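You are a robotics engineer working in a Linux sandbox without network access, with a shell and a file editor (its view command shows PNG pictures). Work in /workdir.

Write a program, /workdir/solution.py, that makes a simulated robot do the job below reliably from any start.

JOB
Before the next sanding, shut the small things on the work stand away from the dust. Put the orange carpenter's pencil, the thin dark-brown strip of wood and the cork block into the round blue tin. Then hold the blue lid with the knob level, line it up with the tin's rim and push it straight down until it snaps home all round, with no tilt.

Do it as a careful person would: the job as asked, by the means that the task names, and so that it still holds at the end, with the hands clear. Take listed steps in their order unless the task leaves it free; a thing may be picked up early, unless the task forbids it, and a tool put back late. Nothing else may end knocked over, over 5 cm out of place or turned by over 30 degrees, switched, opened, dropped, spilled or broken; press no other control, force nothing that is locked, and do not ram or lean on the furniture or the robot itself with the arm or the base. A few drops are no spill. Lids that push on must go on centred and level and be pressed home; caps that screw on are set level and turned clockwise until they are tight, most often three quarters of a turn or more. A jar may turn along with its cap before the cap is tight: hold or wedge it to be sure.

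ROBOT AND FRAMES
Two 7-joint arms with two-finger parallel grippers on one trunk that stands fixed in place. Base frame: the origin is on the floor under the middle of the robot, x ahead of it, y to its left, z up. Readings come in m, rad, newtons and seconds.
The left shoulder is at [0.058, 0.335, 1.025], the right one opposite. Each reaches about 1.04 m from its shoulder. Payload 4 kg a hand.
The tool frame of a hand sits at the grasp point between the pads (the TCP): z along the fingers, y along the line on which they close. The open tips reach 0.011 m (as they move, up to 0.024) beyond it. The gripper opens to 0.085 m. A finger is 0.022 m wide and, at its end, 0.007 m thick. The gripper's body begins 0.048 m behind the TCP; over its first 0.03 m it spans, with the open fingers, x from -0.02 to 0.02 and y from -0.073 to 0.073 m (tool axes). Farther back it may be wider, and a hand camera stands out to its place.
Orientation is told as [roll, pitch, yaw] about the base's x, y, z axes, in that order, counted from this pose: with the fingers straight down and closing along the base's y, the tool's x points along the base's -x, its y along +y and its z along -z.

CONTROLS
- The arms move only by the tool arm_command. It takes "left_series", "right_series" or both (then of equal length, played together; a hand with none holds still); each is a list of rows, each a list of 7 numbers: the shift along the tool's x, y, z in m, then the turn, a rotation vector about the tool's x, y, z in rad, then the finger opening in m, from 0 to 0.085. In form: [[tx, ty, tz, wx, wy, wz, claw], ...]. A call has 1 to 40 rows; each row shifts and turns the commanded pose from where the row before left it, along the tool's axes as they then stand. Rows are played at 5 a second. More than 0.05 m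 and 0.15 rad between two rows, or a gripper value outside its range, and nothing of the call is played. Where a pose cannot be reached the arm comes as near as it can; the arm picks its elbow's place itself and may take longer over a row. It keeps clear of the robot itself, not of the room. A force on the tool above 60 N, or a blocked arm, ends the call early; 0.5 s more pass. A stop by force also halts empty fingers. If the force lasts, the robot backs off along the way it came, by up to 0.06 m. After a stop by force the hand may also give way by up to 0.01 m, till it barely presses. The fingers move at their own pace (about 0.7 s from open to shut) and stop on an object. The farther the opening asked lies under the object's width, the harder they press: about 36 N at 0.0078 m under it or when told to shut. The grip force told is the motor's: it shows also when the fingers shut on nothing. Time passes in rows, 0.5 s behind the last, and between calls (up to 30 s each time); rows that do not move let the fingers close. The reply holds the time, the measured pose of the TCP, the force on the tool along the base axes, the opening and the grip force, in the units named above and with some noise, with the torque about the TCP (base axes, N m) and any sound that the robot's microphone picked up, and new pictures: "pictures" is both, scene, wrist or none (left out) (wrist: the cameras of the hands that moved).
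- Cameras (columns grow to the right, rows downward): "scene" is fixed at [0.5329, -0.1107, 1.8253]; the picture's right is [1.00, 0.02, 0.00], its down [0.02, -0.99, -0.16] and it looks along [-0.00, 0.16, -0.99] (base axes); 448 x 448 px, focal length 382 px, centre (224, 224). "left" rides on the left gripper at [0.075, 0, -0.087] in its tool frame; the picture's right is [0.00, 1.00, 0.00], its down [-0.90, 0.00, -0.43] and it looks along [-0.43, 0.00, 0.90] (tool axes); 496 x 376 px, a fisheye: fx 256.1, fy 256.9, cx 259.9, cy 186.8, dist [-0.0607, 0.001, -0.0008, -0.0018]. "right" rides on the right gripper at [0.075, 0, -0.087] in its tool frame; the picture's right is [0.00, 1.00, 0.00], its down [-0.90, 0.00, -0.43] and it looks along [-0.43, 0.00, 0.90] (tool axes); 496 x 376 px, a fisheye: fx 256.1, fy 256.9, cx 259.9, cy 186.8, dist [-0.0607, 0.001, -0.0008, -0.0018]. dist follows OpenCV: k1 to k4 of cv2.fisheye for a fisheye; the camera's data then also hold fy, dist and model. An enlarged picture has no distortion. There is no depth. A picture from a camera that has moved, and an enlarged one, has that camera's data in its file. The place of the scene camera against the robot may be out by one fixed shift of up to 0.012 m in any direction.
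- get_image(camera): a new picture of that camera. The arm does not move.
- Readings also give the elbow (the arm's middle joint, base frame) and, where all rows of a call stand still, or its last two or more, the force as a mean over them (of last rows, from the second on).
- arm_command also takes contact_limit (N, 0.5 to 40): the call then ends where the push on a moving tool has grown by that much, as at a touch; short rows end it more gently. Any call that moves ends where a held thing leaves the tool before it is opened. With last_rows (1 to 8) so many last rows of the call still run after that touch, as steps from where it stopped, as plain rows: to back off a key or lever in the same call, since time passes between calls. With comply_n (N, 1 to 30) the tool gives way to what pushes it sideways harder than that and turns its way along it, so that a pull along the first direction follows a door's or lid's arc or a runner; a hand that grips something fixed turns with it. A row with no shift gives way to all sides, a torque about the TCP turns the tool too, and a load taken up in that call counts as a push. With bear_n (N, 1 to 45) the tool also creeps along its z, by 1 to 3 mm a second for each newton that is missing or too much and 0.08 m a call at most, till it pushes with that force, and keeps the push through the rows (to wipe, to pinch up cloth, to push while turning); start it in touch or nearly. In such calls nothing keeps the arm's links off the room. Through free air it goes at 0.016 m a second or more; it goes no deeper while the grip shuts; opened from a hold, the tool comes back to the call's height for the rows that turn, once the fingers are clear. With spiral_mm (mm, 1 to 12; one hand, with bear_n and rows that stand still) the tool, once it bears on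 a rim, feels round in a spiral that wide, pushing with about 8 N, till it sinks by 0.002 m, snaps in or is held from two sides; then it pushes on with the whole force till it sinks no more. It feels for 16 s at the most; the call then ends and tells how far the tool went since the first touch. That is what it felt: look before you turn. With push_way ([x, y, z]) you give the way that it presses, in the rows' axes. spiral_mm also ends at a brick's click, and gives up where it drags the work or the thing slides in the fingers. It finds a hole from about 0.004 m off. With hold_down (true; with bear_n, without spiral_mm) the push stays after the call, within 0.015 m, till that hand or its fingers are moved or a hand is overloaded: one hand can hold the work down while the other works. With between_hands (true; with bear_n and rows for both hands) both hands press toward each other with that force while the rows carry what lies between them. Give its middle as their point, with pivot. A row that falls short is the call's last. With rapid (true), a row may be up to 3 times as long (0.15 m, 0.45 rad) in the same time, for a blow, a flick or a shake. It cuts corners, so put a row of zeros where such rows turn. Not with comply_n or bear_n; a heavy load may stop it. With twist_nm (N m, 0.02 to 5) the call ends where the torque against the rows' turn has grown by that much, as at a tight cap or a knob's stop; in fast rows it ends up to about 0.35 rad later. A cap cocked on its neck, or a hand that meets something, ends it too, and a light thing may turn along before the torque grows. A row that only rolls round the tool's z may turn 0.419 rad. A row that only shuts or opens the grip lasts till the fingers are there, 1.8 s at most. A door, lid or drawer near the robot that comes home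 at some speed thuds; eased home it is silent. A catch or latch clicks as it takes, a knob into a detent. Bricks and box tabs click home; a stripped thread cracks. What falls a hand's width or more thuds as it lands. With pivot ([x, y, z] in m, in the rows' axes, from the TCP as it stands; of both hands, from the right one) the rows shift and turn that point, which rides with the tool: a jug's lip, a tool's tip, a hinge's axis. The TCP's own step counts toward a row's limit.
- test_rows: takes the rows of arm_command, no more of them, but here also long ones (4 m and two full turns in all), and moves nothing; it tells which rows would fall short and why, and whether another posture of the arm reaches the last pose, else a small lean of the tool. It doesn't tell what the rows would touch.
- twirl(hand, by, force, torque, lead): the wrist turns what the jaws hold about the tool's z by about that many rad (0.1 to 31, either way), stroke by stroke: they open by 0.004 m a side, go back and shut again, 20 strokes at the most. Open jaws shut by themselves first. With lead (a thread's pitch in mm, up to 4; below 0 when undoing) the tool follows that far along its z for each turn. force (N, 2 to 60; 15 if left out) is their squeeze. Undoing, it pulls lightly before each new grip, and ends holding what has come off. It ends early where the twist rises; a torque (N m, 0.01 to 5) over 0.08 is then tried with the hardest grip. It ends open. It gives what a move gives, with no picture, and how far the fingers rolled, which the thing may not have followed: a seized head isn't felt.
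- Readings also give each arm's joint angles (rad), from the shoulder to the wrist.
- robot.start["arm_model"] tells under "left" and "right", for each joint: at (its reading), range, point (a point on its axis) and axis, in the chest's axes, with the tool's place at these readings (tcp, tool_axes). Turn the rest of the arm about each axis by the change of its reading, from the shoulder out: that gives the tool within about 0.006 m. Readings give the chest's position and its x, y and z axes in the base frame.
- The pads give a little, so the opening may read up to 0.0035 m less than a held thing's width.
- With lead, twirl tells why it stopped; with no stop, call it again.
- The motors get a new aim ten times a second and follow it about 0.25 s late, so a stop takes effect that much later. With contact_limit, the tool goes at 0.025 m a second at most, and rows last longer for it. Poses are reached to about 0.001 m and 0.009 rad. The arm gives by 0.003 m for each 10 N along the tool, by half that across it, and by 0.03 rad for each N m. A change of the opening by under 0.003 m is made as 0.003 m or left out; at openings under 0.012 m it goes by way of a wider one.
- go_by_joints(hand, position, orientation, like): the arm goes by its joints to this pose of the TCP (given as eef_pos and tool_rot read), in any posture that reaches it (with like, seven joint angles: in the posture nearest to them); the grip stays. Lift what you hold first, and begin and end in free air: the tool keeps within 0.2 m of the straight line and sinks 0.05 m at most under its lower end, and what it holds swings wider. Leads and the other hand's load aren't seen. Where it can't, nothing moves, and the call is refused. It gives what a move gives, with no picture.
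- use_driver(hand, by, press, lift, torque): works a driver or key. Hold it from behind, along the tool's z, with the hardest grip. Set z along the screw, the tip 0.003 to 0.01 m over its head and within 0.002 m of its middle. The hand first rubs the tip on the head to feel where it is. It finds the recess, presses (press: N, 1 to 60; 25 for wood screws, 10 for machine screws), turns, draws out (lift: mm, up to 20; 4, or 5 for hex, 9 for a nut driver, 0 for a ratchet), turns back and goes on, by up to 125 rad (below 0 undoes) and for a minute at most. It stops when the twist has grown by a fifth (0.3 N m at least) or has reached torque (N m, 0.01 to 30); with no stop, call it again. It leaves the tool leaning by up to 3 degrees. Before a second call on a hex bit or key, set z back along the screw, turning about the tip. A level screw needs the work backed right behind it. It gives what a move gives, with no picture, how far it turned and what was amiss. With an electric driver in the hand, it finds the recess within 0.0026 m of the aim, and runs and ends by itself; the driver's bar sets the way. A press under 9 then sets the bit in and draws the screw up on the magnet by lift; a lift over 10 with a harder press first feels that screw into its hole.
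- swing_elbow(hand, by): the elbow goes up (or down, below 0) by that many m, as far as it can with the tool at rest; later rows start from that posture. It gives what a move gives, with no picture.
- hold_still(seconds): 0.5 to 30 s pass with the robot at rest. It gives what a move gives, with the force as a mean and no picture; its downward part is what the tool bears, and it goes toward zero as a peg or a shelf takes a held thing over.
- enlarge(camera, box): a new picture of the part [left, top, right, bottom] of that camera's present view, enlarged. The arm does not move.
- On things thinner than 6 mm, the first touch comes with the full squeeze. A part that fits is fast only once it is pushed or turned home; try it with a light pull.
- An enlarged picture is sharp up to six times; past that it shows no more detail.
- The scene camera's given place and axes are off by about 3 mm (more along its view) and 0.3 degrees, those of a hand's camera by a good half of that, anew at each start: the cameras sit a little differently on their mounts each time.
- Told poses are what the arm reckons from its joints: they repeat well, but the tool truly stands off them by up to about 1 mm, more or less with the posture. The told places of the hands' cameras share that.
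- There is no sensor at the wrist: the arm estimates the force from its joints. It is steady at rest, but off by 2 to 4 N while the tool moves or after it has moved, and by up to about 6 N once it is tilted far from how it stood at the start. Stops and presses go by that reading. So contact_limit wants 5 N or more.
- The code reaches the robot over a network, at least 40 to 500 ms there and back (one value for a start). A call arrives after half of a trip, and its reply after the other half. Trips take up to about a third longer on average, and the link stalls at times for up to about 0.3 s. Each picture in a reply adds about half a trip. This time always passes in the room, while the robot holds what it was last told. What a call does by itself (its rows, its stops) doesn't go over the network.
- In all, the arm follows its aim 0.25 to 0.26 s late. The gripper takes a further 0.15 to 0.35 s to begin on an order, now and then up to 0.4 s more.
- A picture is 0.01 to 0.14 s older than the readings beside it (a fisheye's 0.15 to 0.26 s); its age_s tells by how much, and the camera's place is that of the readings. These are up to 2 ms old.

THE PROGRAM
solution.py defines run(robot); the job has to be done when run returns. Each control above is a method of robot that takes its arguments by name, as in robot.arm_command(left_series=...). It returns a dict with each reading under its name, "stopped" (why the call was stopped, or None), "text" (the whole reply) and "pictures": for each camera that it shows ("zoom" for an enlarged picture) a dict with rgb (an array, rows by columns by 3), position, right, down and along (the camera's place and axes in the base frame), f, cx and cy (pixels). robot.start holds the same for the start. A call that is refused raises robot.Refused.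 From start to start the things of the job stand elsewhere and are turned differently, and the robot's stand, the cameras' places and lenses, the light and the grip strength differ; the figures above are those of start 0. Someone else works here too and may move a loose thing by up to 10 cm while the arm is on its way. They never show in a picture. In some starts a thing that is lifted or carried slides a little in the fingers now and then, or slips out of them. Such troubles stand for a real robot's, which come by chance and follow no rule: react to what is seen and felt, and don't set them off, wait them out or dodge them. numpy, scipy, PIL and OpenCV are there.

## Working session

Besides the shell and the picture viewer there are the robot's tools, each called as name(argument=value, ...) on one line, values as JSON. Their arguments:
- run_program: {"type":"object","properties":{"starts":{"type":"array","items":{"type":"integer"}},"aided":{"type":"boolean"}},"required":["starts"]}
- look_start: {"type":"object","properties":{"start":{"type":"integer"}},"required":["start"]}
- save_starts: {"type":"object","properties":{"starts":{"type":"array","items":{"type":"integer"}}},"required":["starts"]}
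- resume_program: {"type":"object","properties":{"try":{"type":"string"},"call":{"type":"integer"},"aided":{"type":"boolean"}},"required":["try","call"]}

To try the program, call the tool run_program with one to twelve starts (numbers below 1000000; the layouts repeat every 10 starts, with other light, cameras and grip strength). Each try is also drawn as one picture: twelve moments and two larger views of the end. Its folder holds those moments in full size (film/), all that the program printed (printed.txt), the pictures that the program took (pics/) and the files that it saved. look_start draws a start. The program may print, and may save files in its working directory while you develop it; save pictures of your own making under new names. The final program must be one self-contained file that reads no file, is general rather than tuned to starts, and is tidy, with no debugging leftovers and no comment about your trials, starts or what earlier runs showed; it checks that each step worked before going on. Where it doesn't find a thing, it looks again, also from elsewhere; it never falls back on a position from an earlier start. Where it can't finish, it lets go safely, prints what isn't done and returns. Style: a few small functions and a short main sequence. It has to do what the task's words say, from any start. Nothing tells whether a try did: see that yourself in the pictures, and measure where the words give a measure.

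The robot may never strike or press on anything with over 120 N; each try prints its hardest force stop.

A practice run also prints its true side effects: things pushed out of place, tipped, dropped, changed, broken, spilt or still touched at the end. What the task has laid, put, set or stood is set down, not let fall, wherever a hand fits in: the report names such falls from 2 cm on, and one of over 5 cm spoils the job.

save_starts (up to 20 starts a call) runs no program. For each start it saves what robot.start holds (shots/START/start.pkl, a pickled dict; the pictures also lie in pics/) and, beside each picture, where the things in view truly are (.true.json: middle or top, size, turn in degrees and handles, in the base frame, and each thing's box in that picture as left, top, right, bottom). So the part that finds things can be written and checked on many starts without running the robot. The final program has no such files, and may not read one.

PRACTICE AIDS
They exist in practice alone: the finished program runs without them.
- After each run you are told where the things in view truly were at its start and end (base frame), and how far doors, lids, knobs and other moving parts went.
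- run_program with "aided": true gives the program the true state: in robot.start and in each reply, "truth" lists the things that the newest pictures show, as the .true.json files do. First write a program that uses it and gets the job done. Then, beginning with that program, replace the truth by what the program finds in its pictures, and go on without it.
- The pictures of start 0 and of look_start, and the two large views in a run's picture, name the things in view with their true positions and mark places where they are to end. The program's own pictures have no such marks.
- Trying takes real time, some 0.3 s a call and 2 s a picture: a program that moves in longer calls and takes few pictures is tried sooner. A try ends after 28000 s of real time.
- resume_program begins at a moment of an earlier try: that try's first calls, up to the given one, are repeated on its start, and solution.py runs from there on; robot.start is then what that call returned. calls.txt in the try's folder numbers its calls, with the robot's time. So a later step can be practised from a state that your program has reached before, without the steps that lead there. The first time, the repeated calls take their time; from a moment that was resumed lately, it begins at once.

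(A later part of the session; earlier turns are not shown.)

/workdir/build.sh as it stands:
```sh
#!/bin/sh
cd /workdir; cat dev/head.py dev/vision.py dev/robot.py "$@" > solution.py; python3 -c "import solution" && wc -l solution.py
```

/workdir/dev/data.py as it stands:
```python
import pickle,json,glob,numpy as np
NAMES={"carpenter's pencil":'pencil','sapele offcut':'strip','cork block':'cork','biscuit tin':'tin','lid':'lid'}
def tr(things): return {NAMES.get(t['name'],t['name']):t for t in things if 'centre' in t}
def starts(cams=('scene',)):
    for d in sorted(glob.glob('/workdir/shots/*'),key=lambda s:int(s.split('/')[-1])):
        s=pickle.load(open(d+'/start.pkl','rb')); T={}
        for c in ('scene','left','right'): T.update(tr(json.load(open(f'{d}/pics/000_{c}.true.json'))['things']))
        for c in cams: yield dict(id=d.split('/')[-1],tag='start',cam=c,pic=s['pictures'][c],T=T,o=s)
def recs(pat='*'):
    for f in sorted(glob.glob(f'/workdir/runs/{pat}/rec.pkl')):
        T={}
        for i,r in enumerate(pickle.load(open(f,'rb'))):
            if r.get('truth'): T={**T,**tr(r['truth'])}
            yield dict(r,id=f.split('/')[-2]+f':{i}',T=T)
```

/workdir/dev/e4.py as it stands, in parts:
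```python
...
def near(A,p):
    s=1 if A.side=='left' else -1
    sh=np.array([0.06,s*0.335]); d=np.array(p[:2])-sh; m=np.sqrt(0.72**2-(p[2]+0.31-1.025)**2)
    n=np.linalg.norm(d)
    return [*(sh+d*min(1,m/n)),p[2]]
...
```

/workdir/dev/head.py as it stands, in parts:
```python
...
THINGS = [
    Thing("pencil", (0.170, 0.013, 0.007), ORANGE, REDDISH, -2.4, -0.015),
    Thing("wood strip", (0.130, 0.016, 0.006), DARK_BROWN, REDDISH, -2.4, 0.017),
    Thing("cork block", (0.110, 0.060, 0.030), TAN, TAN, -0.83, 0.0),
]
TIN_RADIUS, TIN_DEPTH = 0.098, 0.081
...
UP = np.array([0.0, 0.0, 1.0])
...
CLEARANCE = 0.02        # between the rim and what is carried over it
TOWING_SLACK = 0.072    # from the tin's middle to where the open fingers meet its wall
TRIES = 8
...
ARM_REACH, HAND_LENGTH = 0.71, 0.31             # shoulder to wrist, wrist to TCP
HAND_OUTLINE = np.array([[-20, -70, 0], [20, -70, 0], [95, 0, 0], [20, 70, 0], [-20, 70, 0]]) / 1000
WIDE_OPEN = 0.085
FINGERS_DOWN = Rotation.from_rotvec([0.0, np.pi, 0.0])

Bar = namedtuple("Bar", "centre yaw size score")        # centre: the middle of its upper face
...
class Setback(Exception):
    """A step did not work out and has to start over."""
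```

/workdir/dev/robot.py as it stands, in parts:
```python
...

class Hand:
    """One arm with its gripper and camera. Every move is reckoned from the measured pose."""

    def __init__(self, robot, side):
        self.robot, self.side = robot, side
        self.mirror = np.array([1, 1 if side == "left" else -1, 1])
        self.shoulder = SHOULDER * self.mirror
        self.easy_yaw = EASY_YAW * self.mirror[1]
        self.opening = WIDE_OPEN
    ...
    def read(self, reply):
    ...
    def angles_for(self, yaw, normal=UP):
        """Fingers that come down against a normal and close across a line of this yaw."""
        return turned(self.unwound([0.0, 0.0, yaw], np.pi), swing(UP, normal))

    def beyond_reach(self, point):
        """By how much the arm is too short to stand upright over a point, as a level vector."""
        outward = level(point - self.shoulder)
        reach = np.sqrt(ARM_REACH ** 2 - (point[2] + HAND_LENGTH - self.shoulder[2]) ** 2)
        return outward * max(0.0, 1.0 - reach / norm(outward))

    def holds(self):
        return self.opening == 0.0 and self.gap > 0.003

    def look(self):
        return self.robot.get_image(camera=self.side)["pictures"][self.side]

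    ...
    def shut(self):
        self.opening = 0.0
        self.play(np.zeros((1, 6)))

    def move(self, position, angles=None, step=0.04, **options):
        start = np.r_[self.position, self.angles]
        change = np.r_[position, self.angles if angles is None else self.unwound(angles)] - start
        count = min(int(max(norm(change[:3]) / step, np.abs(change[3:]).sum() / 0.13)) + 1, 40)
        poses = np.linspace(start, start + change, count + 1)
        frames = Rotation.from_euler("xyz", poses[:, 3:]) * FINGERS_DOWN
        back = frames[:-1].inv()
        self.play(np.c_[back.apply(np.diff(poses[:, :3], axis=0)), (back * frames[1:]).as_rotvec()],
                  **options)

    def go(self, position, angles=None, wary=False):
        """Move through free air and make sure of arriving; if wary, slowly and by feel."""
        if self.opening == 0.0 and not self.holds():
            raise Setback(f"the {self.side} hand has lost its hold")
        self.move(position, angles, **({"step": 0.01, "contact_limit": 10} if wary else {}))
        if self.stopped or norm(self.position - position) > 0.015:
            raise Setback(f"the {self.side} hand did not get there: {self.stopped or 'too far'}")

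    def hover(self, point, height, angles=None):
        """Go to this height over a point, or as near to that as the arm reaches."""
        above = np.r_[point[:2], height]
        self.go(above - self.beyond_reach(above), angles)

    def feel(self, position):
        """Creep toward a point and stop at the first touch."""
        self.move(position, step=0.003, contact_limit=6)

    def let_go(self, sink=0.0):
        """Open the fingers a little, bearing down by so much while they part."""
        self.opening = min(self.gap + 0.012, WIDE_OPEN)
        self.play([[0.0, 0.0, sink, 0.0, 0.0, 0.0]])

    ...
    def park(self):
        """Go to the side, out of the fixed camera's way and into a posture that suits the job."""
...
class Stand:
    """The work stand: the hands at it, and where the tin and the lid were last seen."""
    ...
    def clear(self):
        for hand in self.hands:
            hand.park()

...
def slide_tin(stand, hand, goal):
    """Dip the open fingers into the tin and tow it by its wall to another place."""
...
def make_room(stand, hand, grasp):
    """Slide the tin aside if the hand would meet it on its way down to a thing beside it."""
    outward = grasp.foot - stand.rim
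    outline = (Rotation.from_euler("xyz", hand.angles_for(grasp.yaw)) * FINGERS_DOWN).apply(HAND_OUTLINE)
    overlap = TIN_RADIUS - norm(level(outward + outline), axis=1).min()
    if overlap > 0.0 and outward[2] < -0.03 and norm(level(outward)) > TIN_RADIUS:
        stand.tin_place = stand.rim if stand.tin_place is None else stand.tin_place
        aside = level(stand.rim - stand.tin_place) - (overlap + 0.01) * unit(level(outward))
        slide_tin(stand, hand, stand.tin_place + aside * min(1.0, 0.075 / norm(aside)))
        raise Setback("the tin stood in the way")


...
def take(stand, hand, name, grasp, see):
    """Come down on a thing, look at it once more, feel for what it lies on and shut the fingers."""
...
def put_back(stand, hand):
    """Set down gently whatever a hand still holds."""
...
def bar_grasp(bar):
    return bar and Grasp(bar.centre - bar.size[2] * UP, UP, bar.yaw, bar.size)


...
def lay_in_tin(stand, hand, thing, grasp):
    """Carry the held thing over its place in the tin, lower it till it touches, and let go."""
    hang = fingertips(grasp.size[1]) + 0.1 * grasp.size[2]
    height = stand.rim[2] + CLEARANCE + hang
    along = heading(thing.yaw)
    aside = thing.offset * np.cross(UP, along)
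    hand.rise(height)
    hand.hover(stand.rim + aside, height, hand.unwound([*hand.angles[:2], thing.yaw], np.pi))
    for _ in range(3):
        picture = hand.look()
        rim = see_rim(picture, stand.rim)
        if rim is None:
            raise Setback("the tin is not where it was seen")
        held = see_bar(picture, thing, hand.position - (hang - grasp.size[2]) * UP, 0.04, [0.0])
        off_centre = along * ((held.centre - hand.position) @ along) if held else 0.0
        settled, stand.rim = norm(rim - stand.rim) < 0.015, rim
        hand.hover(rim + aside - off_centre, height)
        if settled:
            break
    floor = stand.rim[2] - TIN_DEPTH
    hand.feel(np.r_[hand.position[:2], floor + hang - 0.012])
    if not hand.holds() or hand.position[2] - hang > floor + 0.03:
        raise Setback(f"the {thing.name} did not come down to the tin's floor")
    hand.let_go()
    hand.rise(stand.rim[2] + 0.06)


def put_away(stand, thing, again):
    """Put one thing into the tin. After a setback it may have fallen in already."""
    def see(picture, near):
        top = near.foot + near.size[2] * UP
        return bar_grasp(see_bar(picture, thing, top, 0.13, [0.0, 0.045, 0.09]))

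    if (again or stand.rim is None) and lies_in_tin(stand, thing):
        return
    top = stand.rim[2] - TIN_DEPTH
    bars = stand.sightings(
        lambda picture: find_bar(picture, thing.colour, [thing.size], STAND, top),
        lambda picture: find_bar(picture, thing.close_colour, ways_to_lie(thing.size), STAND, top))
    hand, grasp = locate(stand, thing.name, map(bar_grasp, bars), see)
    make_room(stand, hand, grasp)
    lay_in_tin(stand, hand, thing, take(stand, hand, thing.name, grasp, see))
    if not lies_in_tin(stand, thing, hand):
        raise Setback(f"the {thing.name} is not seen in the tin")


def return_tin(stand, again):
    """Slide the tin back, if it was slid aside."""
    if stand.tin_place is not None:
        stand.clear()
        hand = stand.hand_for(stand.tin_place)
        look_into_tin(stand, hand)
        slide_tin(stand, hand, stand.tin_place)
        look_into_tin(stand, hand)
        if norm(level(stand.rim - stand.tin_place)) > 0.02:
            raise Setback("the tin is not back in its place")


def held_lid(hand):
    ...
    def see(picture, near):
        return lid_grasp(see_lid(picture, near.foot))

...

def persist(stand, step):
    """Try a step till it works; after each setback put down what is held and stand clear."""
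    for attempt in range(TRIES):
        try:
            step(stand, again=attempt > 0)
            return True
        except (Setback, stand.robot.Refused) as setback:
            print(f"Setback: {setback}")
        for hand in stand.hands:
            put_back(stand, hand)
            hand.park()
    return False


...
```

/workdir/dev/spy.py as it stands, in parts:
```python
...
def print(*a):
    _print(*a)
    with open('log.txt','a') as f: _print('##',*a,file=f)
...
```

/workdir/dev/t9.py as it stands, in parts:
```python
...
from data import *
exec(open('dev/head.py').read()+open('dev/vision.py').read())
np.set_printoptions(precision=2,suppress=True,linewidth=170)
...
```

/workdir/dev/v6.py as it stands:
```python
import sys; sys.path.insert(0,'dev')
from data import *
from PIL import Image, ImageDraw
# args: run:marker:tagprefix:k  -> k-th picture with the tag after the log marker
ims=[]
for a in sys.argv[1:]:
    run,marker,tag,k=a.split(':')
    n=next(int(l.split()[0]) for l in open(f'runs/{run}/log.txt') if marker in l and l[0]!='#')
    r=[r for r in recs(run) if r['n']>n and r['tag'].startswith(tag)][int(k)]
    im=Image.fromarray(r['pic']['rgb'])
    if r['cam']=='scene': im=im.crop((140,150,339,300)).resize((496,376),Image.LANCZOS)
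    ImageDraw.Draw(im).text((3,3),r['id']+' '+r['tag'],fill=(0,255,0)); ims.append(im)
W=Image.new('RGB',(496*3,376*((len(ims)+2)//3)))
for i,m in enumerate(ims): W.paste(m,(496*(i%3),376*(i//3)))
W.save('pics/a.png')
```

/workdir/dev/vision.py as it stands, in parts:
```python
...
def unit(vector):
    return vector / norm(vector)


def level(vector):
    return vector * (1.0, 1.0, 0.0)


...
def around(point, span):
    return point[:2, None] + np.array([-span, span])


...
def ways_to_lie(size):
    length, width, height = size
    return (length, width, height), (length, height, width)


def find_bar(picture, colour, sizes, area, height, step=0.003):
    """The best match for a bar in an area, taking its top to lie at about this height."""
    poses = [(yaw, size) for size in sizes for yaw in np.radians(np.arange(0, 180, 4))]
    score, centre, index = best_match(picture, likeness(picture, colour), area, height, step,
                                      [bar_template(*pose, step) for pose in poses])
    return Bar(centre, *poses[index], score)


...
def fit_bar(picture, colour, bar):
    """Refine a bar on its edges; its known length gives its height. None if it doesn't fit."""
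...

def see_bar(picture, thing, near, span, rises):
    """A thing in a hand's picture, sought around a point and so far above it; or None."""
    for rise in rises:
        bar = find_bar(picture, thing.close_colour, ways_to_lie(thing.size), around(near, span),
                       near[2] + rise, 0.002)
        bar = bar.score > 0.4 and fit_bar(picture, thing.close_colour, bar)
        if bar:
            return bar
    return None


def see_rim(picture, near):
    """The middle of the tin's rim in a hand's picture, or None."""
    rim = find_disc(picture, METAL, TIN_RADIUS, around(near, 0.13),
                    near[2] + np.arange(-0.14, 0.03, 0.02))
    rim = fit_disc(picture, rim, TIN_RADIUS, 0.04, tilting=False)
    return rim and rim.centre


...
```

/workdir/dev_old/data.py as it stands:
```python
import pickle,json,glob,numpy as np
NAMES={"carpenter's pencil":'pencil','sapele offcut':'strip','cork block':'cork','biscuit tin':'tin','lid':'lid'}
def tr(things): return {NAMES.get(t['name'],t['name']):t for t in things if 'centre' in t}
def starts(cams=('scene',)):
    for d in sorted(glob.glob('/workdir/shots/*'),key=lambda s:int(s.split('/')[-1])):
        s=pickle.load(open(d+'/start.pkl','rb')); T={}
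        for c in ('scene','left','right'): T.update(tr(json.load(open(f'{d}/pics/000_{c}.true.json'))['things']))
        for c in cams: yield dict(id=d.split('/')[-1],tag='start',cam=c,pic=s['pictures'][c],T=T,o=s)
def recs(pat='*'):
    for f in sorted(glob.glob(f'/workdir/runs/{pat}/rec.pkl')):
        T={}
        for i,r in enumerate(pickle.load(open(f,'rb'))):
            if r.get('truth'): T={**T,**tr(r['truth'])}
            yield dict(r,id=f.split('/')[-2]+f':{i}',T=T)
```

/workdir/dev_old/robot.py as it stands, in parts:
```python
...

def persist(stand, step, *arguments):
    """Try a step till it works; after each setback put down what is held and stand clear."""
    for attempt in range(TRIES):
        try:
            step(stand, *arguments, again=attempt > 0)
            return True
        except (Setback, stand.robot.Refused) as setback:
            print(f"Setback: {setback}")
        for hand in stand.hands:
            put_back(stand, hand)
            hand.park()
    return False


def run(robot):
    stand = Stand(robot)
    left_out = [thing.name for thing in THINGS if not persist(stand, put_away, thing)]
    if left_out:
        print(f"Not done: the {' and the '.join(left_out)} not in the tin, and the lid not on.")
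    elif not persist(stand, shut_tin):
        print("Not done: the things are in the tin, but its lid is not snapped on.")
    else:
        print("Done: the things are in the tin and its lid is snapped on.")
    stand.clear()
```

```bash
cd /workdir && echo == 27; awk '/INJECTED 16/{f=1} f' runs/017_start27/log.txt | grep -E "T strip|see_bar|<take|take<|##" | grep -v "hover\|picture" | cut -c1-130 | sed -n 1,17p; echo == 23; awk '/INJECTED 16/{f=1} f' runs/017_start23/log.txt | grep -E "T strip|see_bar|<take|take<|##" | grep -v "hover\|picture"| cut -c1-130 | sed -n 1,14p; python3 dev/v6.py '017_start27:INJECTED 16:look<locate:0' '017_start27:INJECTED 16:look<take:0' '017_start23:INJECTED 16:look<take:0'
```

```text
== 27
        T strip [0.496, 0.089, 0.862] -132.0 0
## Setback: the right hand did not get there: INJECTED: the held thing left the tool
        = see_bar [0.4549 0.1738 0.8557] 0.7328 [0.13  0.006 0.016] 1.0
87 232 r go<take<put_away [0.4547, 0.1735, 0.8958] [-0.005, 0.005, -2.41] F [-0.4, 0.8, 0.5] g 0.0281
        = see_bar None
89 234 r go<take<put_away [0.4547, 0.1745, 0.8955] [0.002, 0.0, -2.402] F [-0.3, 0.7, -0.4] g 0.0281
90 238 r feel<take<put_away [0.4551, 0.1745, 0.8579] [0.002, 0.0, -2.402] F [-0.1, 0.7, 0.0] g 0.0281
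91 239 r take<put_away [0.4549, 0.1744, 0.8613] [0.002, 0.002, -2.402] F [-0.3, 0.6, -1.3] g 0.0281
92 240 r shut<take<put_away [0.4549, 0.1743, 0.8611] [0.002, 0.0, -2.402] F [-0.3, 0.6, -1.3] g 0.0
93 242 r let_go<take<put_away [0.4549, 0.1743, 0.8599] [0.002, 0.0, -2.402] F [-0.1, 0.7, -1.1] g 0.012
## Setback: the fingers did not get hold of the wood strip
        = see_bar [0.4544 0.1738 0.8548] 0.7326 [0.13  0.006 0.016] 1.0
104 273 r go<take<put_away [0.4545, 0.1737, 0.8945] [-0.002, 0.003, -2.412] F [0.8, 1.9, 0.8] g 0.0283
        = see_bar [0.4967 0.0964 0.8679] 0.8327 [0.13  0.016 0.006] 0.7
## Setback: the wood strip has moved
        = see_bar [0.4557 0.1733 0.8551] 0.7337 [0.13  0.006 0.016] 1.0
116 304 r go<take<put_away [0.4558, 0.1729, 0.8955] [-0.002, -0.002, -2.41] F [-0.4, -0.3, 0.3] g 0.0281
== 23
        T strip [0.555, -0.11, 0.759] 97.0 0
## Setback: the right hand did not get there: INJECTED: the held thing left the tool
        = see_bar [ 0.5545 -0.1092  0.7613] 1.6834 [0.13  0.016 0.006] 1.0
73 163 r go<take<put_away [0.5538, -0.1101, 0.8] [-0.003, 0.004, -1.455] F [-0.1, -1.4, -1.5] g 0.0384
        = see_bar [ 0.5551 -0.1091  0.7634] 1.69 [0.13  0.016 0.006] 1.0
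75 164 r go<take<put_away [0.5563, -0.1084, 0.8047] [0.004, -0.003, -1.455] F [-2.0, -0.5, -0.1] g 0.0384
76 166 r feel<take<put_away [0.5562, -0.1085, 0.7968] [0.0, -0.003, -1.456] F [-2.1, 0.4, -0.2] g 0.0384 stopped in row 5 (right h
77 168 r take<put_away [0.5558, -0.1087, 0.8025] [0.002, -0.004, -1.464] F [-1.3, 0.9, -0.3] g 0.0232
78 169 r feel<take<put_away [0.5556, -0.1089, 0.7981] [0.0, -0.004, -1.464] F [-1.8, -0.3, 0.6] g 0.0232 stopped in row 4 (right h
79 170 r take<put_away [0.5558, -0.1089, 0.7993] [0.0, -0.004, -1.464] F [-1.8, -0.4, -0.3] g 0.0232
80 171 r shut<take<put_away [0.5558, -0.1088, 0.7993] [0.0, -0.004, -1.464] F [-1.9, -0.2, -0.4] g 0.0
81 172 r let_go<take<put_away [0.5558, -0.1088, 0.7993] [0.0, -0.004, -1.464] F [-1.9, -0.6, -0.3] g 0.012
## Setback: the fingers did not get hold of the wood strip
        = see_bar [ 0.5546 -0.1089  0.7616] 1.6892 [0.13  0.016 0.006] 1.0
```

View /workdir/pics/a.png

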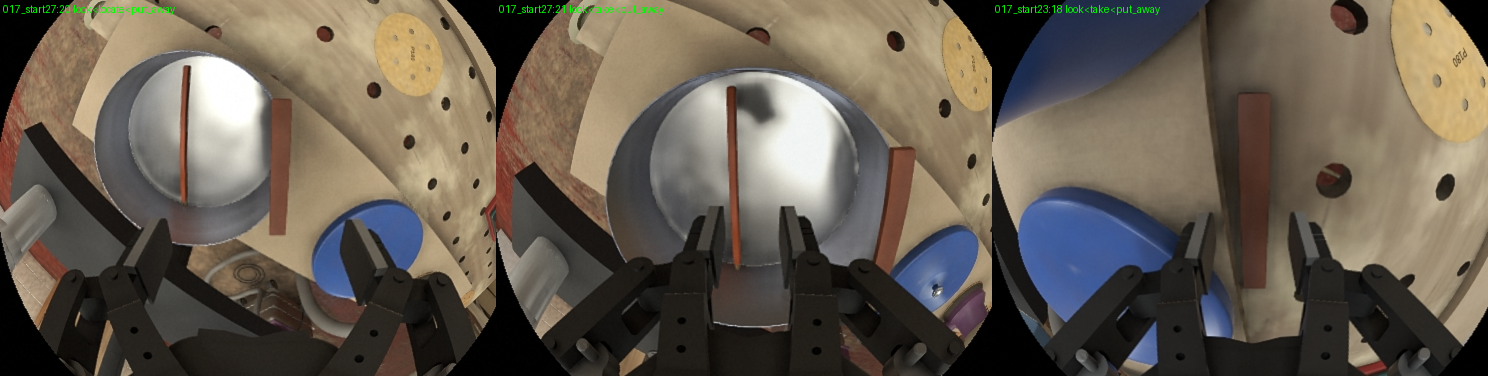

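```bash
cd /workdir && python3 - <<'E'
v=open('dev/vision.py').read()
a=v.index('def see_bar'); b=v.index('def see_rim')
v=v[:a]+'''def see_bar(picture, thing, near, span, rises):
    """A thing in a hand's picture, sought around a point and so far above it; or None."""
    colour, sizes = thing.close_colour, ways_to_lie(thing.size)
    rough = [find_bar(picture, colour, sizes, around(near, span), near[2] + rise, 0.002)
             for rise in rises]
    fitted = [fit_bar(picture, colour, bar) for bar in rough if bar.score > 0.4]
    return min(filter(None, fitted), key=lambda bar: norm(level(bar.centre - near)), default=None)


'''+v[b:]
open('dev/vision.py','w').write(v)
E
cat > dev/t7.py <<'E'
import sys,time; sys.path.insert(0,'dev')
from data import *
exec(open('dev/head.py').read()+open('dev/vision.py').read())
np.set_printoptions(precision=1,suppress=True,linewidth=170)
TH=dict(zip(('pencil','strip','cork'),THINGS))
S={};rng=np.random.default_rng(0);tt=0
for r in recs(sys.argv[1]):
    if not r['tag'].startswith(('look<take<put_away','look<locate<put','look<survey<put')): continue
    pic=r['pic'];T=r['T']; p=pic['position']+pic['along']*(pic['position'][2]-.77)/-pic['along'][2]
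    k=min((k for k in TH if k in T and (T[k]['centre'][2]>.84 or norm((np.array(T[k]['centre'])-T['tin']['centre'])[:2])>.1)),key=lambda k:norm((T[k]['centre']-p)[:2]))
    t=T[k]; tilt=min(t['tilt'],180-t['tilt']); c=np.array(t['centre']); c[2]+=TH[k].size[1 if tilt>60 else 2]/2
    close=pic['position'][2]-c[2]<0.2
    key=(r['id'].split(':')[0],k,tuple(np.round(c,2)),close)
    if key in S: continue
    t0=time.process_time()
    b=see_bar(pic,TH[k],(np.r_[c[:2],.778] if not close else c)+rng.uniform(-.01,.01,3),0.13,[0,.045,.09]); tt=max(tt,time.process_time()-t0)
    S[key]=(tilt,b and [*((b.centre-c)*1000),b.size[1]*1000,b.score])
    if not b or np.abs(S[key][1][:3]).max()>12: print(r['id'],r['n'],k,'close' if close else 'far','tilt',tilt,c*1000,b and np.array(S[key][1]))
for k in TH:
  for close in (False,True):
    v=np.array([s[1] for key,s in S.items() if key[1]==k and key[3]==close and s[0]<=2 and s[1]])
    print(k,close,len(v),v.min(0),v.max(0))
print(tt)
E
python3 dev/t7.py '01[067]*'
```

```text
010_start0:5 15 pencil close tilt 0 [ 662.  -120.   762.5] [-7.1  0.4 49.4  7.   0.6]
010_start2:5 15 pencil close tilt 0 [ 662.  -170.   762.5] [-3.2 -0.8 64.   7.   0.7]
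016_start21:8 31 pencil far tilt 7 [ 607.  -147.   772.5] [ 8.8  1.4 27.5 13.   0.9]
016_start21:9 34 pencil close tilt 7 [ 607.  -147.   772.5] [10.2  1.2 19.8 13.   0.9]
016_start21:19 80 strip close tilt 0 [ 687. -398.  762.] [ 0.1  4.4 63.3  6.   0.6]
016_start21:26 113 strip close tilt 14 [ 540. -118.  778.] [-0.2 -1.3 14.5 16.   1. ]
016_start26:12 48 pencil close tilt 11 [535.    1.  779.5] [-3.2 -0.6 12.4 13.   1. ]
016_start29:21 88 strip close tilt 18 [486. -29. 781.] [ 0.3  1.5 15.1 16.   1. ]
016_start34:36 157 cork close tilt 22 [503. 179. 797.] None
017_start21:9 34 pencil close tilt 7 [ 613.  -165.   772.5] [-5.5 -0.8 48.9  7.   0.7]
017_start21:18 74 strip close tilt 14 [ 542. -111.  777.] [-0.6 -0.3 13.3 16.   0.9]
017_start27:21 88 strip close tilt 0 [496.  89. 865.] [-81.6 -95.8  33.3  16.    0.6]
pencil False 26 [-2.6 -2.1 -5.4 13.   0.9] [ 5.3  5.   2.1 13.   1. ]
pencil True 27 [-7.1 -1.3 -4.8  7.   0.6] [ 3.9  4.  64.  13.   1. ]
strip False 31 [-2.8 -2.8 -8.9 16.   0.9] [ 2.4  5.1  3.3 16.   1. ]
strip True 30 [-81.6 -95.8  -5.2   6.    0.6] [ 1.7  4.4 63.3 16.   1. ]
cork False 23 [ -4.5  -4.3 -11.   60.    1. ] [ 5.4  2.6  1.1 60.   1. ]
cork True 23 [ -3.8  -6.4 -10.3  60.    0.9] [ 3.   2.3  3.7 60.   1. ]
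0.8476123239999964
```

```bash
cd /workdir && python3 - <<'E'
v=open('dev/vision.py').read()
v=v.replace('''    return min(filter(None, fitted), key=lambda bar: norm(level(bar.centre - near)), default=None)
''','''    return max(filter(None, fitted), default=None,
               key=lambda bar: bar.score - 3.0 * norm(level(bar.centre - near)))
''').replace("def see_bar(picture, thing, near, span, rises):","def see_bar(picture, thing, near, span, rises=(0.0,)):")
open('dev/vision.py','w').write(v)
r=open('dev/robot.py').read()
def rep(a,b):
    global r
    assert r.count(a)==1,a
    r=r.replace(a,b)
rep(", 0.04, [0.0])",", 0.04)")
rep('''    def see(picture, near):
        top = near.foot + near.size[2] * UP
        return bar_grasp(see_bar(picture, thing, top, 0.13, [0.0, 0.045, 0.09]))
''','''    def see(picture, near, rises=(0.0,)):
        return bar_grasp(see_bar(picture, thing, near.foot + near.size[2] * UP, 0.13, rises))
''')
rep("map(bar_grasp, bars), see)","map(bar_grasp, bars), partial(see, rises=(0.0, 0.045, 0.09)))")
rep('''        stand.tin_place = stand.rim if stand.tin_place is None else stand.tin_place
        aside = level(stand.rim - stand.tin_place) - (overlap + 0.01) * unit(level(outward))
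        slide_tin(stand, hand, stand.tin_place + aside * min(1.0, 0.075 / norm(aside)))
''','''        stand.tin_place = stand.rim
        slide_tin(stand, hand, stand.rim - min(overlap + 0.015, 0.075) * unit(level(outward)))
''')
rep('''    if overlap > 0.0 and outward[2] < -0.03 and norm(level(outward)) > TIN_RADIUS:
''','''    beside = outward[2] < -0.03 and norm(level(outward)) > TIN_RADIUS
    if beside and overlap > 0.0 and stand.tin_place is None:
''')
rep('''            raise Setback("the tin is not back in its place")
''','''            raise Setback("the tin is not back in its place")
        stand.tin_place = None
''')
a=r.index('def persist(')
r=r[:a]+'''def persist(stand, step, *arguments):
    """Try a step till it works; after each setback put down what is held and stand clear."""
    for attempt in range(TRIES):
        try:
            step(stand, *arguments, again=attempt > 0)
            return True
        except (Setback, stand.robot.Refused) as setback:
            print(f"Setback: {setback}")
        for hand in stand.hands:
            put_back(stand, hand)
            hand.park()
    return False


def run(robot):
    stand, left_out = Stand(robot), list(THINGS)
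    while left_out and persist(stand, put_away, left_out[0]):
        left_out.pop(0)
        if not persist(stand, return_tin):
            print("Not done: the tin is not back where it stood.")
    if left_out:
        names = " and the ".join(thing.name for thing in left_out)
        print(f"Not done: the {names} not in the tin, and the lid not on.")
    elif not persist(stand, shut_tin):
        print("Not done: the things are in the tin, but its lid is not snapped on.")
    else:
        print("Done: the things are in the tin and its lid is snapped on.")
    stand.clear()
'''
open('dev/robot.py','w').write(r)
E
sed -i 's/0.13,\[0,.045,.09\]); tt/0.13,[0] if close else [0,.045,.09]); tt/' dev/t7.py; python3 dev/t7.py '01[067]*'; sed -n '/^def slide_tin/,/^def fingertips/p' dev/robot.py
```

```text
016_start21:8 31 pencil far tilt 7 [ 607.  -147.   772.5] [ 8.8  1.4 27.5 13.   0.9]
016_start21:9 34 pencil close tilt 7 [ 607.  -147.   772.5] [10.2  1.2 19.8 13.   0.9]
016_start21:26 113 strip close tilt 14 [ 540. -118.  778.] [-0.2 -1.3 14.5 16.   1. ]
016_start23:9 34 pencil close tilt 7 [592.  -87.  773.5] None
016_start26:12 48 pencil close tilt 11 [535.    1.  779.5] None
016_start29:21 88 strip close tilt 18 [486. -29. 781.] [ 0.3  1.5 15.1 16.   1. ]
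016_start34:36 157 cork close tilt 22 [503. 179. 797.] None
017_start21:18 74 strip close tilt 14 [ 542. -111.  777.] [-0.6 -0.3 13.3 16.   0.9]
017_start27:21 88 strip close tilt 0 [496.  89. 865.] None
pencil False 26 [-2.6 -2.1 -5.4 13.   0.9] [ 5.3  5.   2.1 13.   1. ]
pencil True 27 [-2.6 -1.3 -4.8 13.   0.9] [ 3.9  4.   3.9 13.   1. ]
strip False 31 [-2.8 -2.8 -8.9 16.   0.9] [ 2.4  5.1  3.3 16.   1. ]
strip True 29 [-2.2 -1.7 -5.2 16.   0.9] [ 1.7  3.9  3.7 16.   1. ]
cork False 23 [ -4.5  -4.3 -11.   60.    1. ] [ 5.4  2.6  1.1 60.   1. ]
cork True 23 [ -3.8  -6.4 -10.3  60.    0.9] [ 3.   2.3  3.7 60.   1. ]
0.47104370400000306
def slide_tin(stand, hand, goal):
    """Dip the open fingers into the tin and tow it by its wall to another place."""
    dip, shift = stand.rim - 0.01 * UP, level(goal - stand.rim)
    hand.opening = WIDE_OPEN
    hand.hover(dip, stand.rim[2] + 0.06, hand.angles_for(np.arctan2(shift[1], shift[0])))
    hand.go(dip, wary=True)
    hand.go(dip + shift + TOWING_SLACK * unit(shift), wary=True)
    hand.go(dip + shift)
    hand.rise(stand.rim[2] + 0.06)
    stand.rim = stand.rim + shift


def make_room(stand, hand, grasp):
    """Slide the tin aside if the hand would meet it on its way down to a thing beside it."""
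    outward = grasp.foot - stand.rim
    outline = (Rotation.from_euler("xyz", hand.angles_for(grasp.yaw)) * FINGERS_DOWN).apply(HAND_OUTLINE)
    overlap = TIN_RADIUS - norm(level(outward + outline), axis=1).min()
    beside = outward[2] < -0.03 and norm(level(outward)) > TIN_RADIUS
    if beside and overlap > 0.0 and stand.tin_place is None:
        stand.tin_place = stand.rim
        slide_tin(stand, hand, stand.rim - min(overlap + 0.015, 0.075) * unit(level(outward)))
        raise Setback("the tin stood in the way")


def locate(stand, name, guesses, see):
    """Go over each guessed grasp till see(picture, guess) confirms one; gives hand and grasp."""
    for guess in guesses:
        hand = stand.hand_for(guess.foot)
        hand.opening = WIDE_OPEN
        hand.hover(guess.foot, stand.rim[2] + 0.12, hand.angles_for(guess.yaw))
        grasp = see(hand.look(), guess)
        if grasp:
            return hand, grasp
    raise Setback(f"the {name} is nowhere to be seen")


def take(stand, hand, name, grasp, see):
    """Come down on a thing, look at it once more, feel for what it lies on and shut the fingers."""
    _, width, height = grasp.size
    hand.opening = min(width + 0.022, WIDE_OPEN)
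    axis = unit(grasp.normal - hand.beyond_reach(grasp.foot + 0.05 * UP) / HAND_LENGTH)
    angles, ready = hand.angles_for(grasp.yaw, axis), (height + 0.04) * axis
    hand.hover(grasp.foot + ready, stand.rim[2] + 0.10, angles)
    hand.go(grasp.foot + ready, angles, wary=True)

    closer = see(hand.look(), grasp) or grasp
    if norm(level(closer.foot - grasp.foot)) > 0.02 or abs(np.sin(closer.yaw - grasp.yaw)) > 0.15:
        raise Setback(f"the {name} has moved")
    hand.go(closer.foot + ready, angles)
    landing = closer.foot + fingertips(hand.opening) * axis
    overshoot = 0.006 if closer.foot[2] > stand.rim[2] - 0.025 else 0.045     # no floor on the rim
    hand.feel(landing - overshoot * axis)
    if hand.position[2] > landing[2] + 0.007:       # a finger stands on something beside it
        hand.opening = width + 0.007
        hand.move(hand.position + 0.006 * axis)
        hand.feel(landing - overshoot * axis)
    hand.move(hand.position + (fingertips(width) - fingertips(hand.opening) + 0.1 * height) * axis)
    hand.shut()
    if not hand.holds() or min(abs(hand.gap - width), abs(hand.gap - height)) > 0.005:
        hand.let_go()
        raise Setback(f"the fingers did not get hold of the {name}")
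    hand.resting_pose = hand.position, hand.angles
    return closer


def fingertips(opening):
```

```bash
cd /workdir && python3 - <<'E'
r=open('dev/robot.py').read()
def rep(a,b):
    global r
    assert r.count(a)==1,a
    r=r.replace(a,b)
a=r.index('def take('); b=r.index('def fingertips')
r=r[:a]+'''def take(stand, hand, name, grasp, see):
    """Come down over a thing, look at it once more and shut the fingers on it."""
    _, width, height = grasp.size
    hand.opening = min(width + 0.022, WIDE_OPEN)
    axis = unit(grasp.normal - hand.beyond_reach(grasp.foot + 0.05 * UP) / HAND_LENGTH)
    angles, ready = hand.angles_for(grasp.yaw, axis), (height + 0.04) * axis
    hand.hover(grasp.foot + ready, stand.rim[2] + 0.10, angles)
    hand.go(grasp.foot + ready, angles, wary=True)
    closer = see(hand.look(), grasp) or grasp
    if norm(level(closer.foot - grasp.foot)) > 0.02 or abs(np.sin(closer.yaw - grasp.yaw)) > 0.15:
        raise Setback(f"the {name} has moved")
    hand.go(closer.foot + ready, angles)
    straddle(stand, hand, closer, axis)
    hand.shut()
    if not hand.holds() or min(abs(hand.gap - width), abs(hand.gap - height)) > 0.005:
        hand.let_go()
        raise Setback(f"the fingers did not get hold of the {name}")
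    hand.resting_pose = hand.position, hand.angles
    return closer


def straddle(stand, hand, grasp, axis):
    """Feel for what a thing lies on, then lift the fingertips just clear of that."""
    _, width, height = grasp.size
    landing = grasp.foot + fingertips(hand.opening) * axis
    on_rim = grasp.foot[2] > stand.rim[2] - 0.025
    lowest = landing - (0.006 if on_rim else 0.045) * axis
    hand.feel(lowest)
    if hand.position[2] > landing[2] + 0.009:       # a finger stands on something beside it
        hand.opening = width + 0.007
        hand.move(hand.position + 0.006 * axis)
        hand.feel(lowest)
    hand.move(hand.position + (fingertips(width) - fingertips(hand.opening) + 0.1 * height) * axis)


'''+r[b:]
rep('''    outline = (Rotation.from_euler("xyz", hand.angles_for(grasp.yaw)) * FINGERS_DOWN).apply(HAND_OUTLINE)
''','''    outline = tool_frame(hand.angles_for(grasp.yaw)).apply(HAND_OUTLINE)
''')
rep('''frames = Rotation.from_euler("xyz", poses[:, 3:]) * FINGERS_DOWN''','''frames = tool_frame(poses[:, 3:])''')
rep('''def fingertips(opening):
    """How far the fingertips reach beyond the TCP."""
    return np.interp(opening, [0.02, 0.04, 0.06, 0.085], [0.0243, 0.0226, 0.019, 0.011])


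''','')
rep('''class Hand:''','''def tool_frame(angles):
    return Rotation.from_euler("xyz", angles) * Rotation.from_rotvec([0.0, np.pi, 0.0])


def fingertips(opening):
    """How far the fingertips reach beyond the TCP."""
    return np.interp(opening, [0.02, 0.04, 0.06, 0.085], [0.0243, 0.0226, 0.019, 0.011])


class Hand:''')
open('dev/robot.py','w').write(r)
h=open('dev/head.py').read()
h=h.replace("FINGERS_DOWN = Rotation.from_rotvec([0.0, np.pi, 0.0])\n","").replace("TOWING_SLACK = 0.072","TOWING_SLACK = 0.068")
open('dev/head.py','w').write(h)
E
./build.sh; awk 'length>100{print FILENAME": "FNR": "length}' solution.py; sed -n '/^def put_back/,$p' dev/robot.py; cat moved.py | head -20; python3 moved.py 2>&1 | tail -5
```

```text
774 solution.py
solution.py: 653: 105
def put_back(stand, hand):
    """Set down gently whatever a hand still holds."""
    if hand.holds():
        hand.rise(stand.rim[2] + 0.07)
    if hand.holds():
        position, angles = hand.resting_pose
        hand.move(np.r_[position[:2], hand.position[2]], angles)
    if hand.holds():
        hand.feel(position - 0.04 * UP)
    if hand.opening == 0.0:
        hand.let_go()


def bar_grasp(bar):
    return bar and Grasp(bar.centre - bar.size[2] * UP, UP, bar.yaw, bar.size)


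def lid_grasp(lid):
    return lid and Grasp(lid.centre + LID_CROWN * lid.normal, lid.normal, -EASY_YAW, KNOB_SIZE)


def lies_in_tin(stand, thing, hand=None):
    """Does the tin's floor show more of this thing's colour than it did, with none on the rim?"""
    picture = look_into_tin(stand, hand)
    cover = floor_cover(picture, thing.close_colour, stand.rim)
    least = stand.covered.get(thing.close_colour, 0.0) + 0.5 * thing.size[0] * thing.size[2]
    if cover < least or hides_rim(picture, thing.close_colour, stand.rim):
        return False
    stand.covered[thing.close_colour] = cover
    return True


def lay_in_tin(stand, hand, thing, grasp):
    """Carry the held thing over its place in the tin, lower it till it touches, and let go."""
    hang = fingertips(grasp.size[1]) + 0.1 * grasp.size[2]
    height = stand.rim[2] + CLEARANCE + hang
    along = heading(thing.yaw)
    aside = thing.offset * np.cross(UP, along)
    hand.rise(height)
    hand.hover(stand.rim + aside, height, hand.unwound([*hand.angles[:2], thing.yaw], np.pi))
    for _ in range(3):
        picture = hand.look()
        rim = see_rim(picture, stand.rim)
        if rim is None:
            raise Setback("the tin is not where it was seen")
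        held = see_bar(picture, thing, hand.position - (hang - grasp.size[2]) * UP, 0.04)
        off_centre = along * ((held.centre - hand.position) @ along) if held else 0.0
        settled, stand.rim = norm(rim - stand.rim) < 0.015, rim
        hand.hover(rim + aside - off_centre, height)
        if settled:
            break
    floor = stand.rim[2] - TIN_DEPTH
    hand.feel(np.r_[hand.position[:2], floor + hang - 0.012])
    if not hand.holds() or hand.position[2] - hang > floor + 0.03:
        raise Setback(f"the {thing.name} did not come down to the tin's floor")
    hand.let_go()
    hand.rise(stand.rim[2] + 0.06)


def put_away(stand, thing, again):
    """Put one thing into the tin. After a setback it may have fallen in already."""
    def see(picture, near, rises=(0.0,)):
        return bar_grasp(see_bar(picture, thing, near.foot + near.size[2] * UP, 0.13, rises))

    if (again or stand.rim is None) and lies_in_tin(stand, thing):
        return
    top = stand.rim[2] - TIN_DEPTH
    bars = stand.sightings(
        lambda picture: find_bar(picture, thing.colour, [thing.size], STAND, top),
        lambda picture: find_bar(picture, thing.close_colour, ways_to_lie(thing.size), STAND, top))
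    hand, grasp = locate(stand, thing.name, map(bar_grasp, bars), partial(see, rises=(0.0, 0.045, 0.09)))
    make_room(stand, hand, grasp)
    lay_in_tin(stand, hand, thing, take(stand, hand, thing.name, grasp, see))
    if not lies_in_tin(stand, thing, hand):
        raise Setback(f"the {thing.name} is not seen in the tin")


def return_tin(stand, again):
    """Slide the tin back, if it was slid aside."""
    if stand.tin_place is not None:
        stand.clear()
        hand = stand.hand_for(stand.tin_place)
        look_into_tin(stand, hand)
        slide_tin(stand, hand, stand.tin_place)
        look_into_tin(stand, hand)
        if norm(level(stand.rim - stand.tin_place)) > 0.02:
            raise Setback("the tin is not back in its place")
        stand.tin_place = None


def held_lid(hand):
    lid = see_lid(hand.look(), hand.position - 0.03 * UP)
    if lid is None or not hand.holds():
        raise Setback("the lid is not in the fingers")
    return lid


def line_up(stand, hand):
    """Bring the held lid level over the rim; gives the way from there to its seat."""
    for _ in range(6):
        lid = held_lid(hand)
        to_seat = stand.rim + LID_SEAT * UP - lid.centre
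        if lid.normal is UP and norm(level(to_seat)) < 0.0015:
            return to_seat
        turn = swing(lid.normal, UP)
        goal = stand.rim + (LID_SKIRT + 0.008) * UP
        hand.go(goal + turn.apply(hand.position - lid.centre), turned(hand.angles, turn))
    raise Setback("the lid does not come into line with the rim")


def lower_onto_rim(stand, hand):
    """Lower the lid till it touches, and try again unless its skirt has gone round the rim."""
    for _ in range(3):
        to_seat, start = line_up(stand, hand), hand.position
        hand.feel(start + 1.4 * to_seat)
        if hand.holds() and hand.position[2] < start[2] + to_seat[2] + 0.0063:
            return
        hand.go(start + 0.005 * UP)
    raise Setback("the lid does not go over the rim")


def press_home(hand):
    """Push straight down, harder step by step, till the lid snaps."""
    for _ in range(20):
        if hand.snapped or hand.push > 46.0:
            return
        hand.move(hand.position - 0.002 * UP)


def sits_home(stand, lid):
    """Does the lid lie level on the tin, with its skirt round the rim?"""
    seat = stand.rim + LID_SEAT * UP
    return (lid is not None and lid.normal is UP and abs(lid.centre[2] - seat[2]) < 0.005
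            and norm(level(lid.centre - seat)) < 0.015)


def shut_tin(stand, again):
    """Fetch the lid, line it up and snap it on. One that lies askew on the tin is put off first."""
    def see(picture, near):
        return lid_grasp(see_lid(picture, near.foot))

    lids = stand.sightings(lambda picture: find_disc(
        picture, BLUE, LID_RADIUS, STAND, stand.rim[2] + np.arange(-0.09, 0.04, 0.02)))
    hand, grasp = locate(stand, "lid", map(lid_grasp, lids), see)
    on_tin = grasp.foot[2] > stand.rim[2] - 0.045
    if not on_tin:
        look_into_tin(stand, hand)
    grasp = take(stand, hand, "lid", grasp, see)
    hand.resting_pose = stand.lid_place = stand.lid_place or hand.resting_pose
    if not sits_home(stand, held_lid(hand)):
        if on_tin:
            raise Setback("the lid lies askew on the tin")
        height = stand.rim[2] + CLEARANCE + 0.045
        hand.rise(height)
        hand.hover(stand.rim, height, turned(hand.angles, swing(grasp.normal, UP)))
        lower_onto_rim(stand, hand)
    press_home(hand)
    hand.let_go(sink=0.002)
    press_home(hand)        # with the fingertips, if it popped off as they let go
    hand.rise(stand.rim[2] + 0.08)
    if hand.snapped is False or not sits_home(stand, see_lid(hand.look(), stand.rim)):
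        raise Setback("the lid does not sit home")


def persist(stand, step, *arguments):
    """Try a step till it works; after each setback put down what is held and stand clear."""
    for attempt in range(TRIES):
        try:
            step(stand, *arguments, again=attempt > 0)
            return True
        except (Setback, stand.robot.Refused) as setback:
            print(f"Setback: {setback}")
        for hand in stand.hands:
            put_back(stand, hand)
            hand.park()
    return False


def run(robot):
    stand, left_out = Stand(robot), list(THINGS)
    while left_out and persist(stand, put_away, left_out[0]):
        left_out.pop(0)
        if not persist(stand, return_tin):
            print("Not done: the tin is not back where it stood.")
    if left_out:
        names = " and the ".join(thing.name for thing in left_out)
        print(f"Not done: the {names} not in the tin, and the lid not on.")
    elif not persist(stand, shut_tin):
        print("Not done: the things are in the tin, but its lid is not snapped on.")
    else:
        print("Done: the things are in the tin and its lid is snapped on.")
    stand.clear()
import sys,glob,re,numpy as np
for d in sorted(sum((glob.glob('/workdir/runs/'+p) for p in sys.argv[1:]),[])):
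    L=open(d+'/log.txt').read().split('\n'); last={}; prev=''; out=[]; hand=None
    for l in L:
        if l.startswith('        T '):
            n=l.split()[1]; c=np.array(eval(l[l.index('['):l.index(']')+1])); tilt=float(l.split()[-1])
            if n in last and np.linalg.norm(c-last[n])>0.006 and hand is not None and (np.linalg.norm((c-hand)[:2])>0.03 and not(n!='tin' and n!='lid' and c[2]<0.81 and 'tin' in last and np.linalg.norm((c-last['tin'])[:2])<0.05)): out.append(f'   {n} {last[n]} -> {c} after {prev[:50]}')
            if tilt%180 not in (0,1,179) and c[2]>0.87: out.append(f'   {n} tilt {tilt} after {prev[:40]}')
            last[n]=c
        elif l and l[0].isdigit():
            prev=l
            if '[' in l: hand=np.array(eval(l[l.index('['):l.index(']')+1]))
    print(d.split('/')[-1],*out,sep='\n')
```

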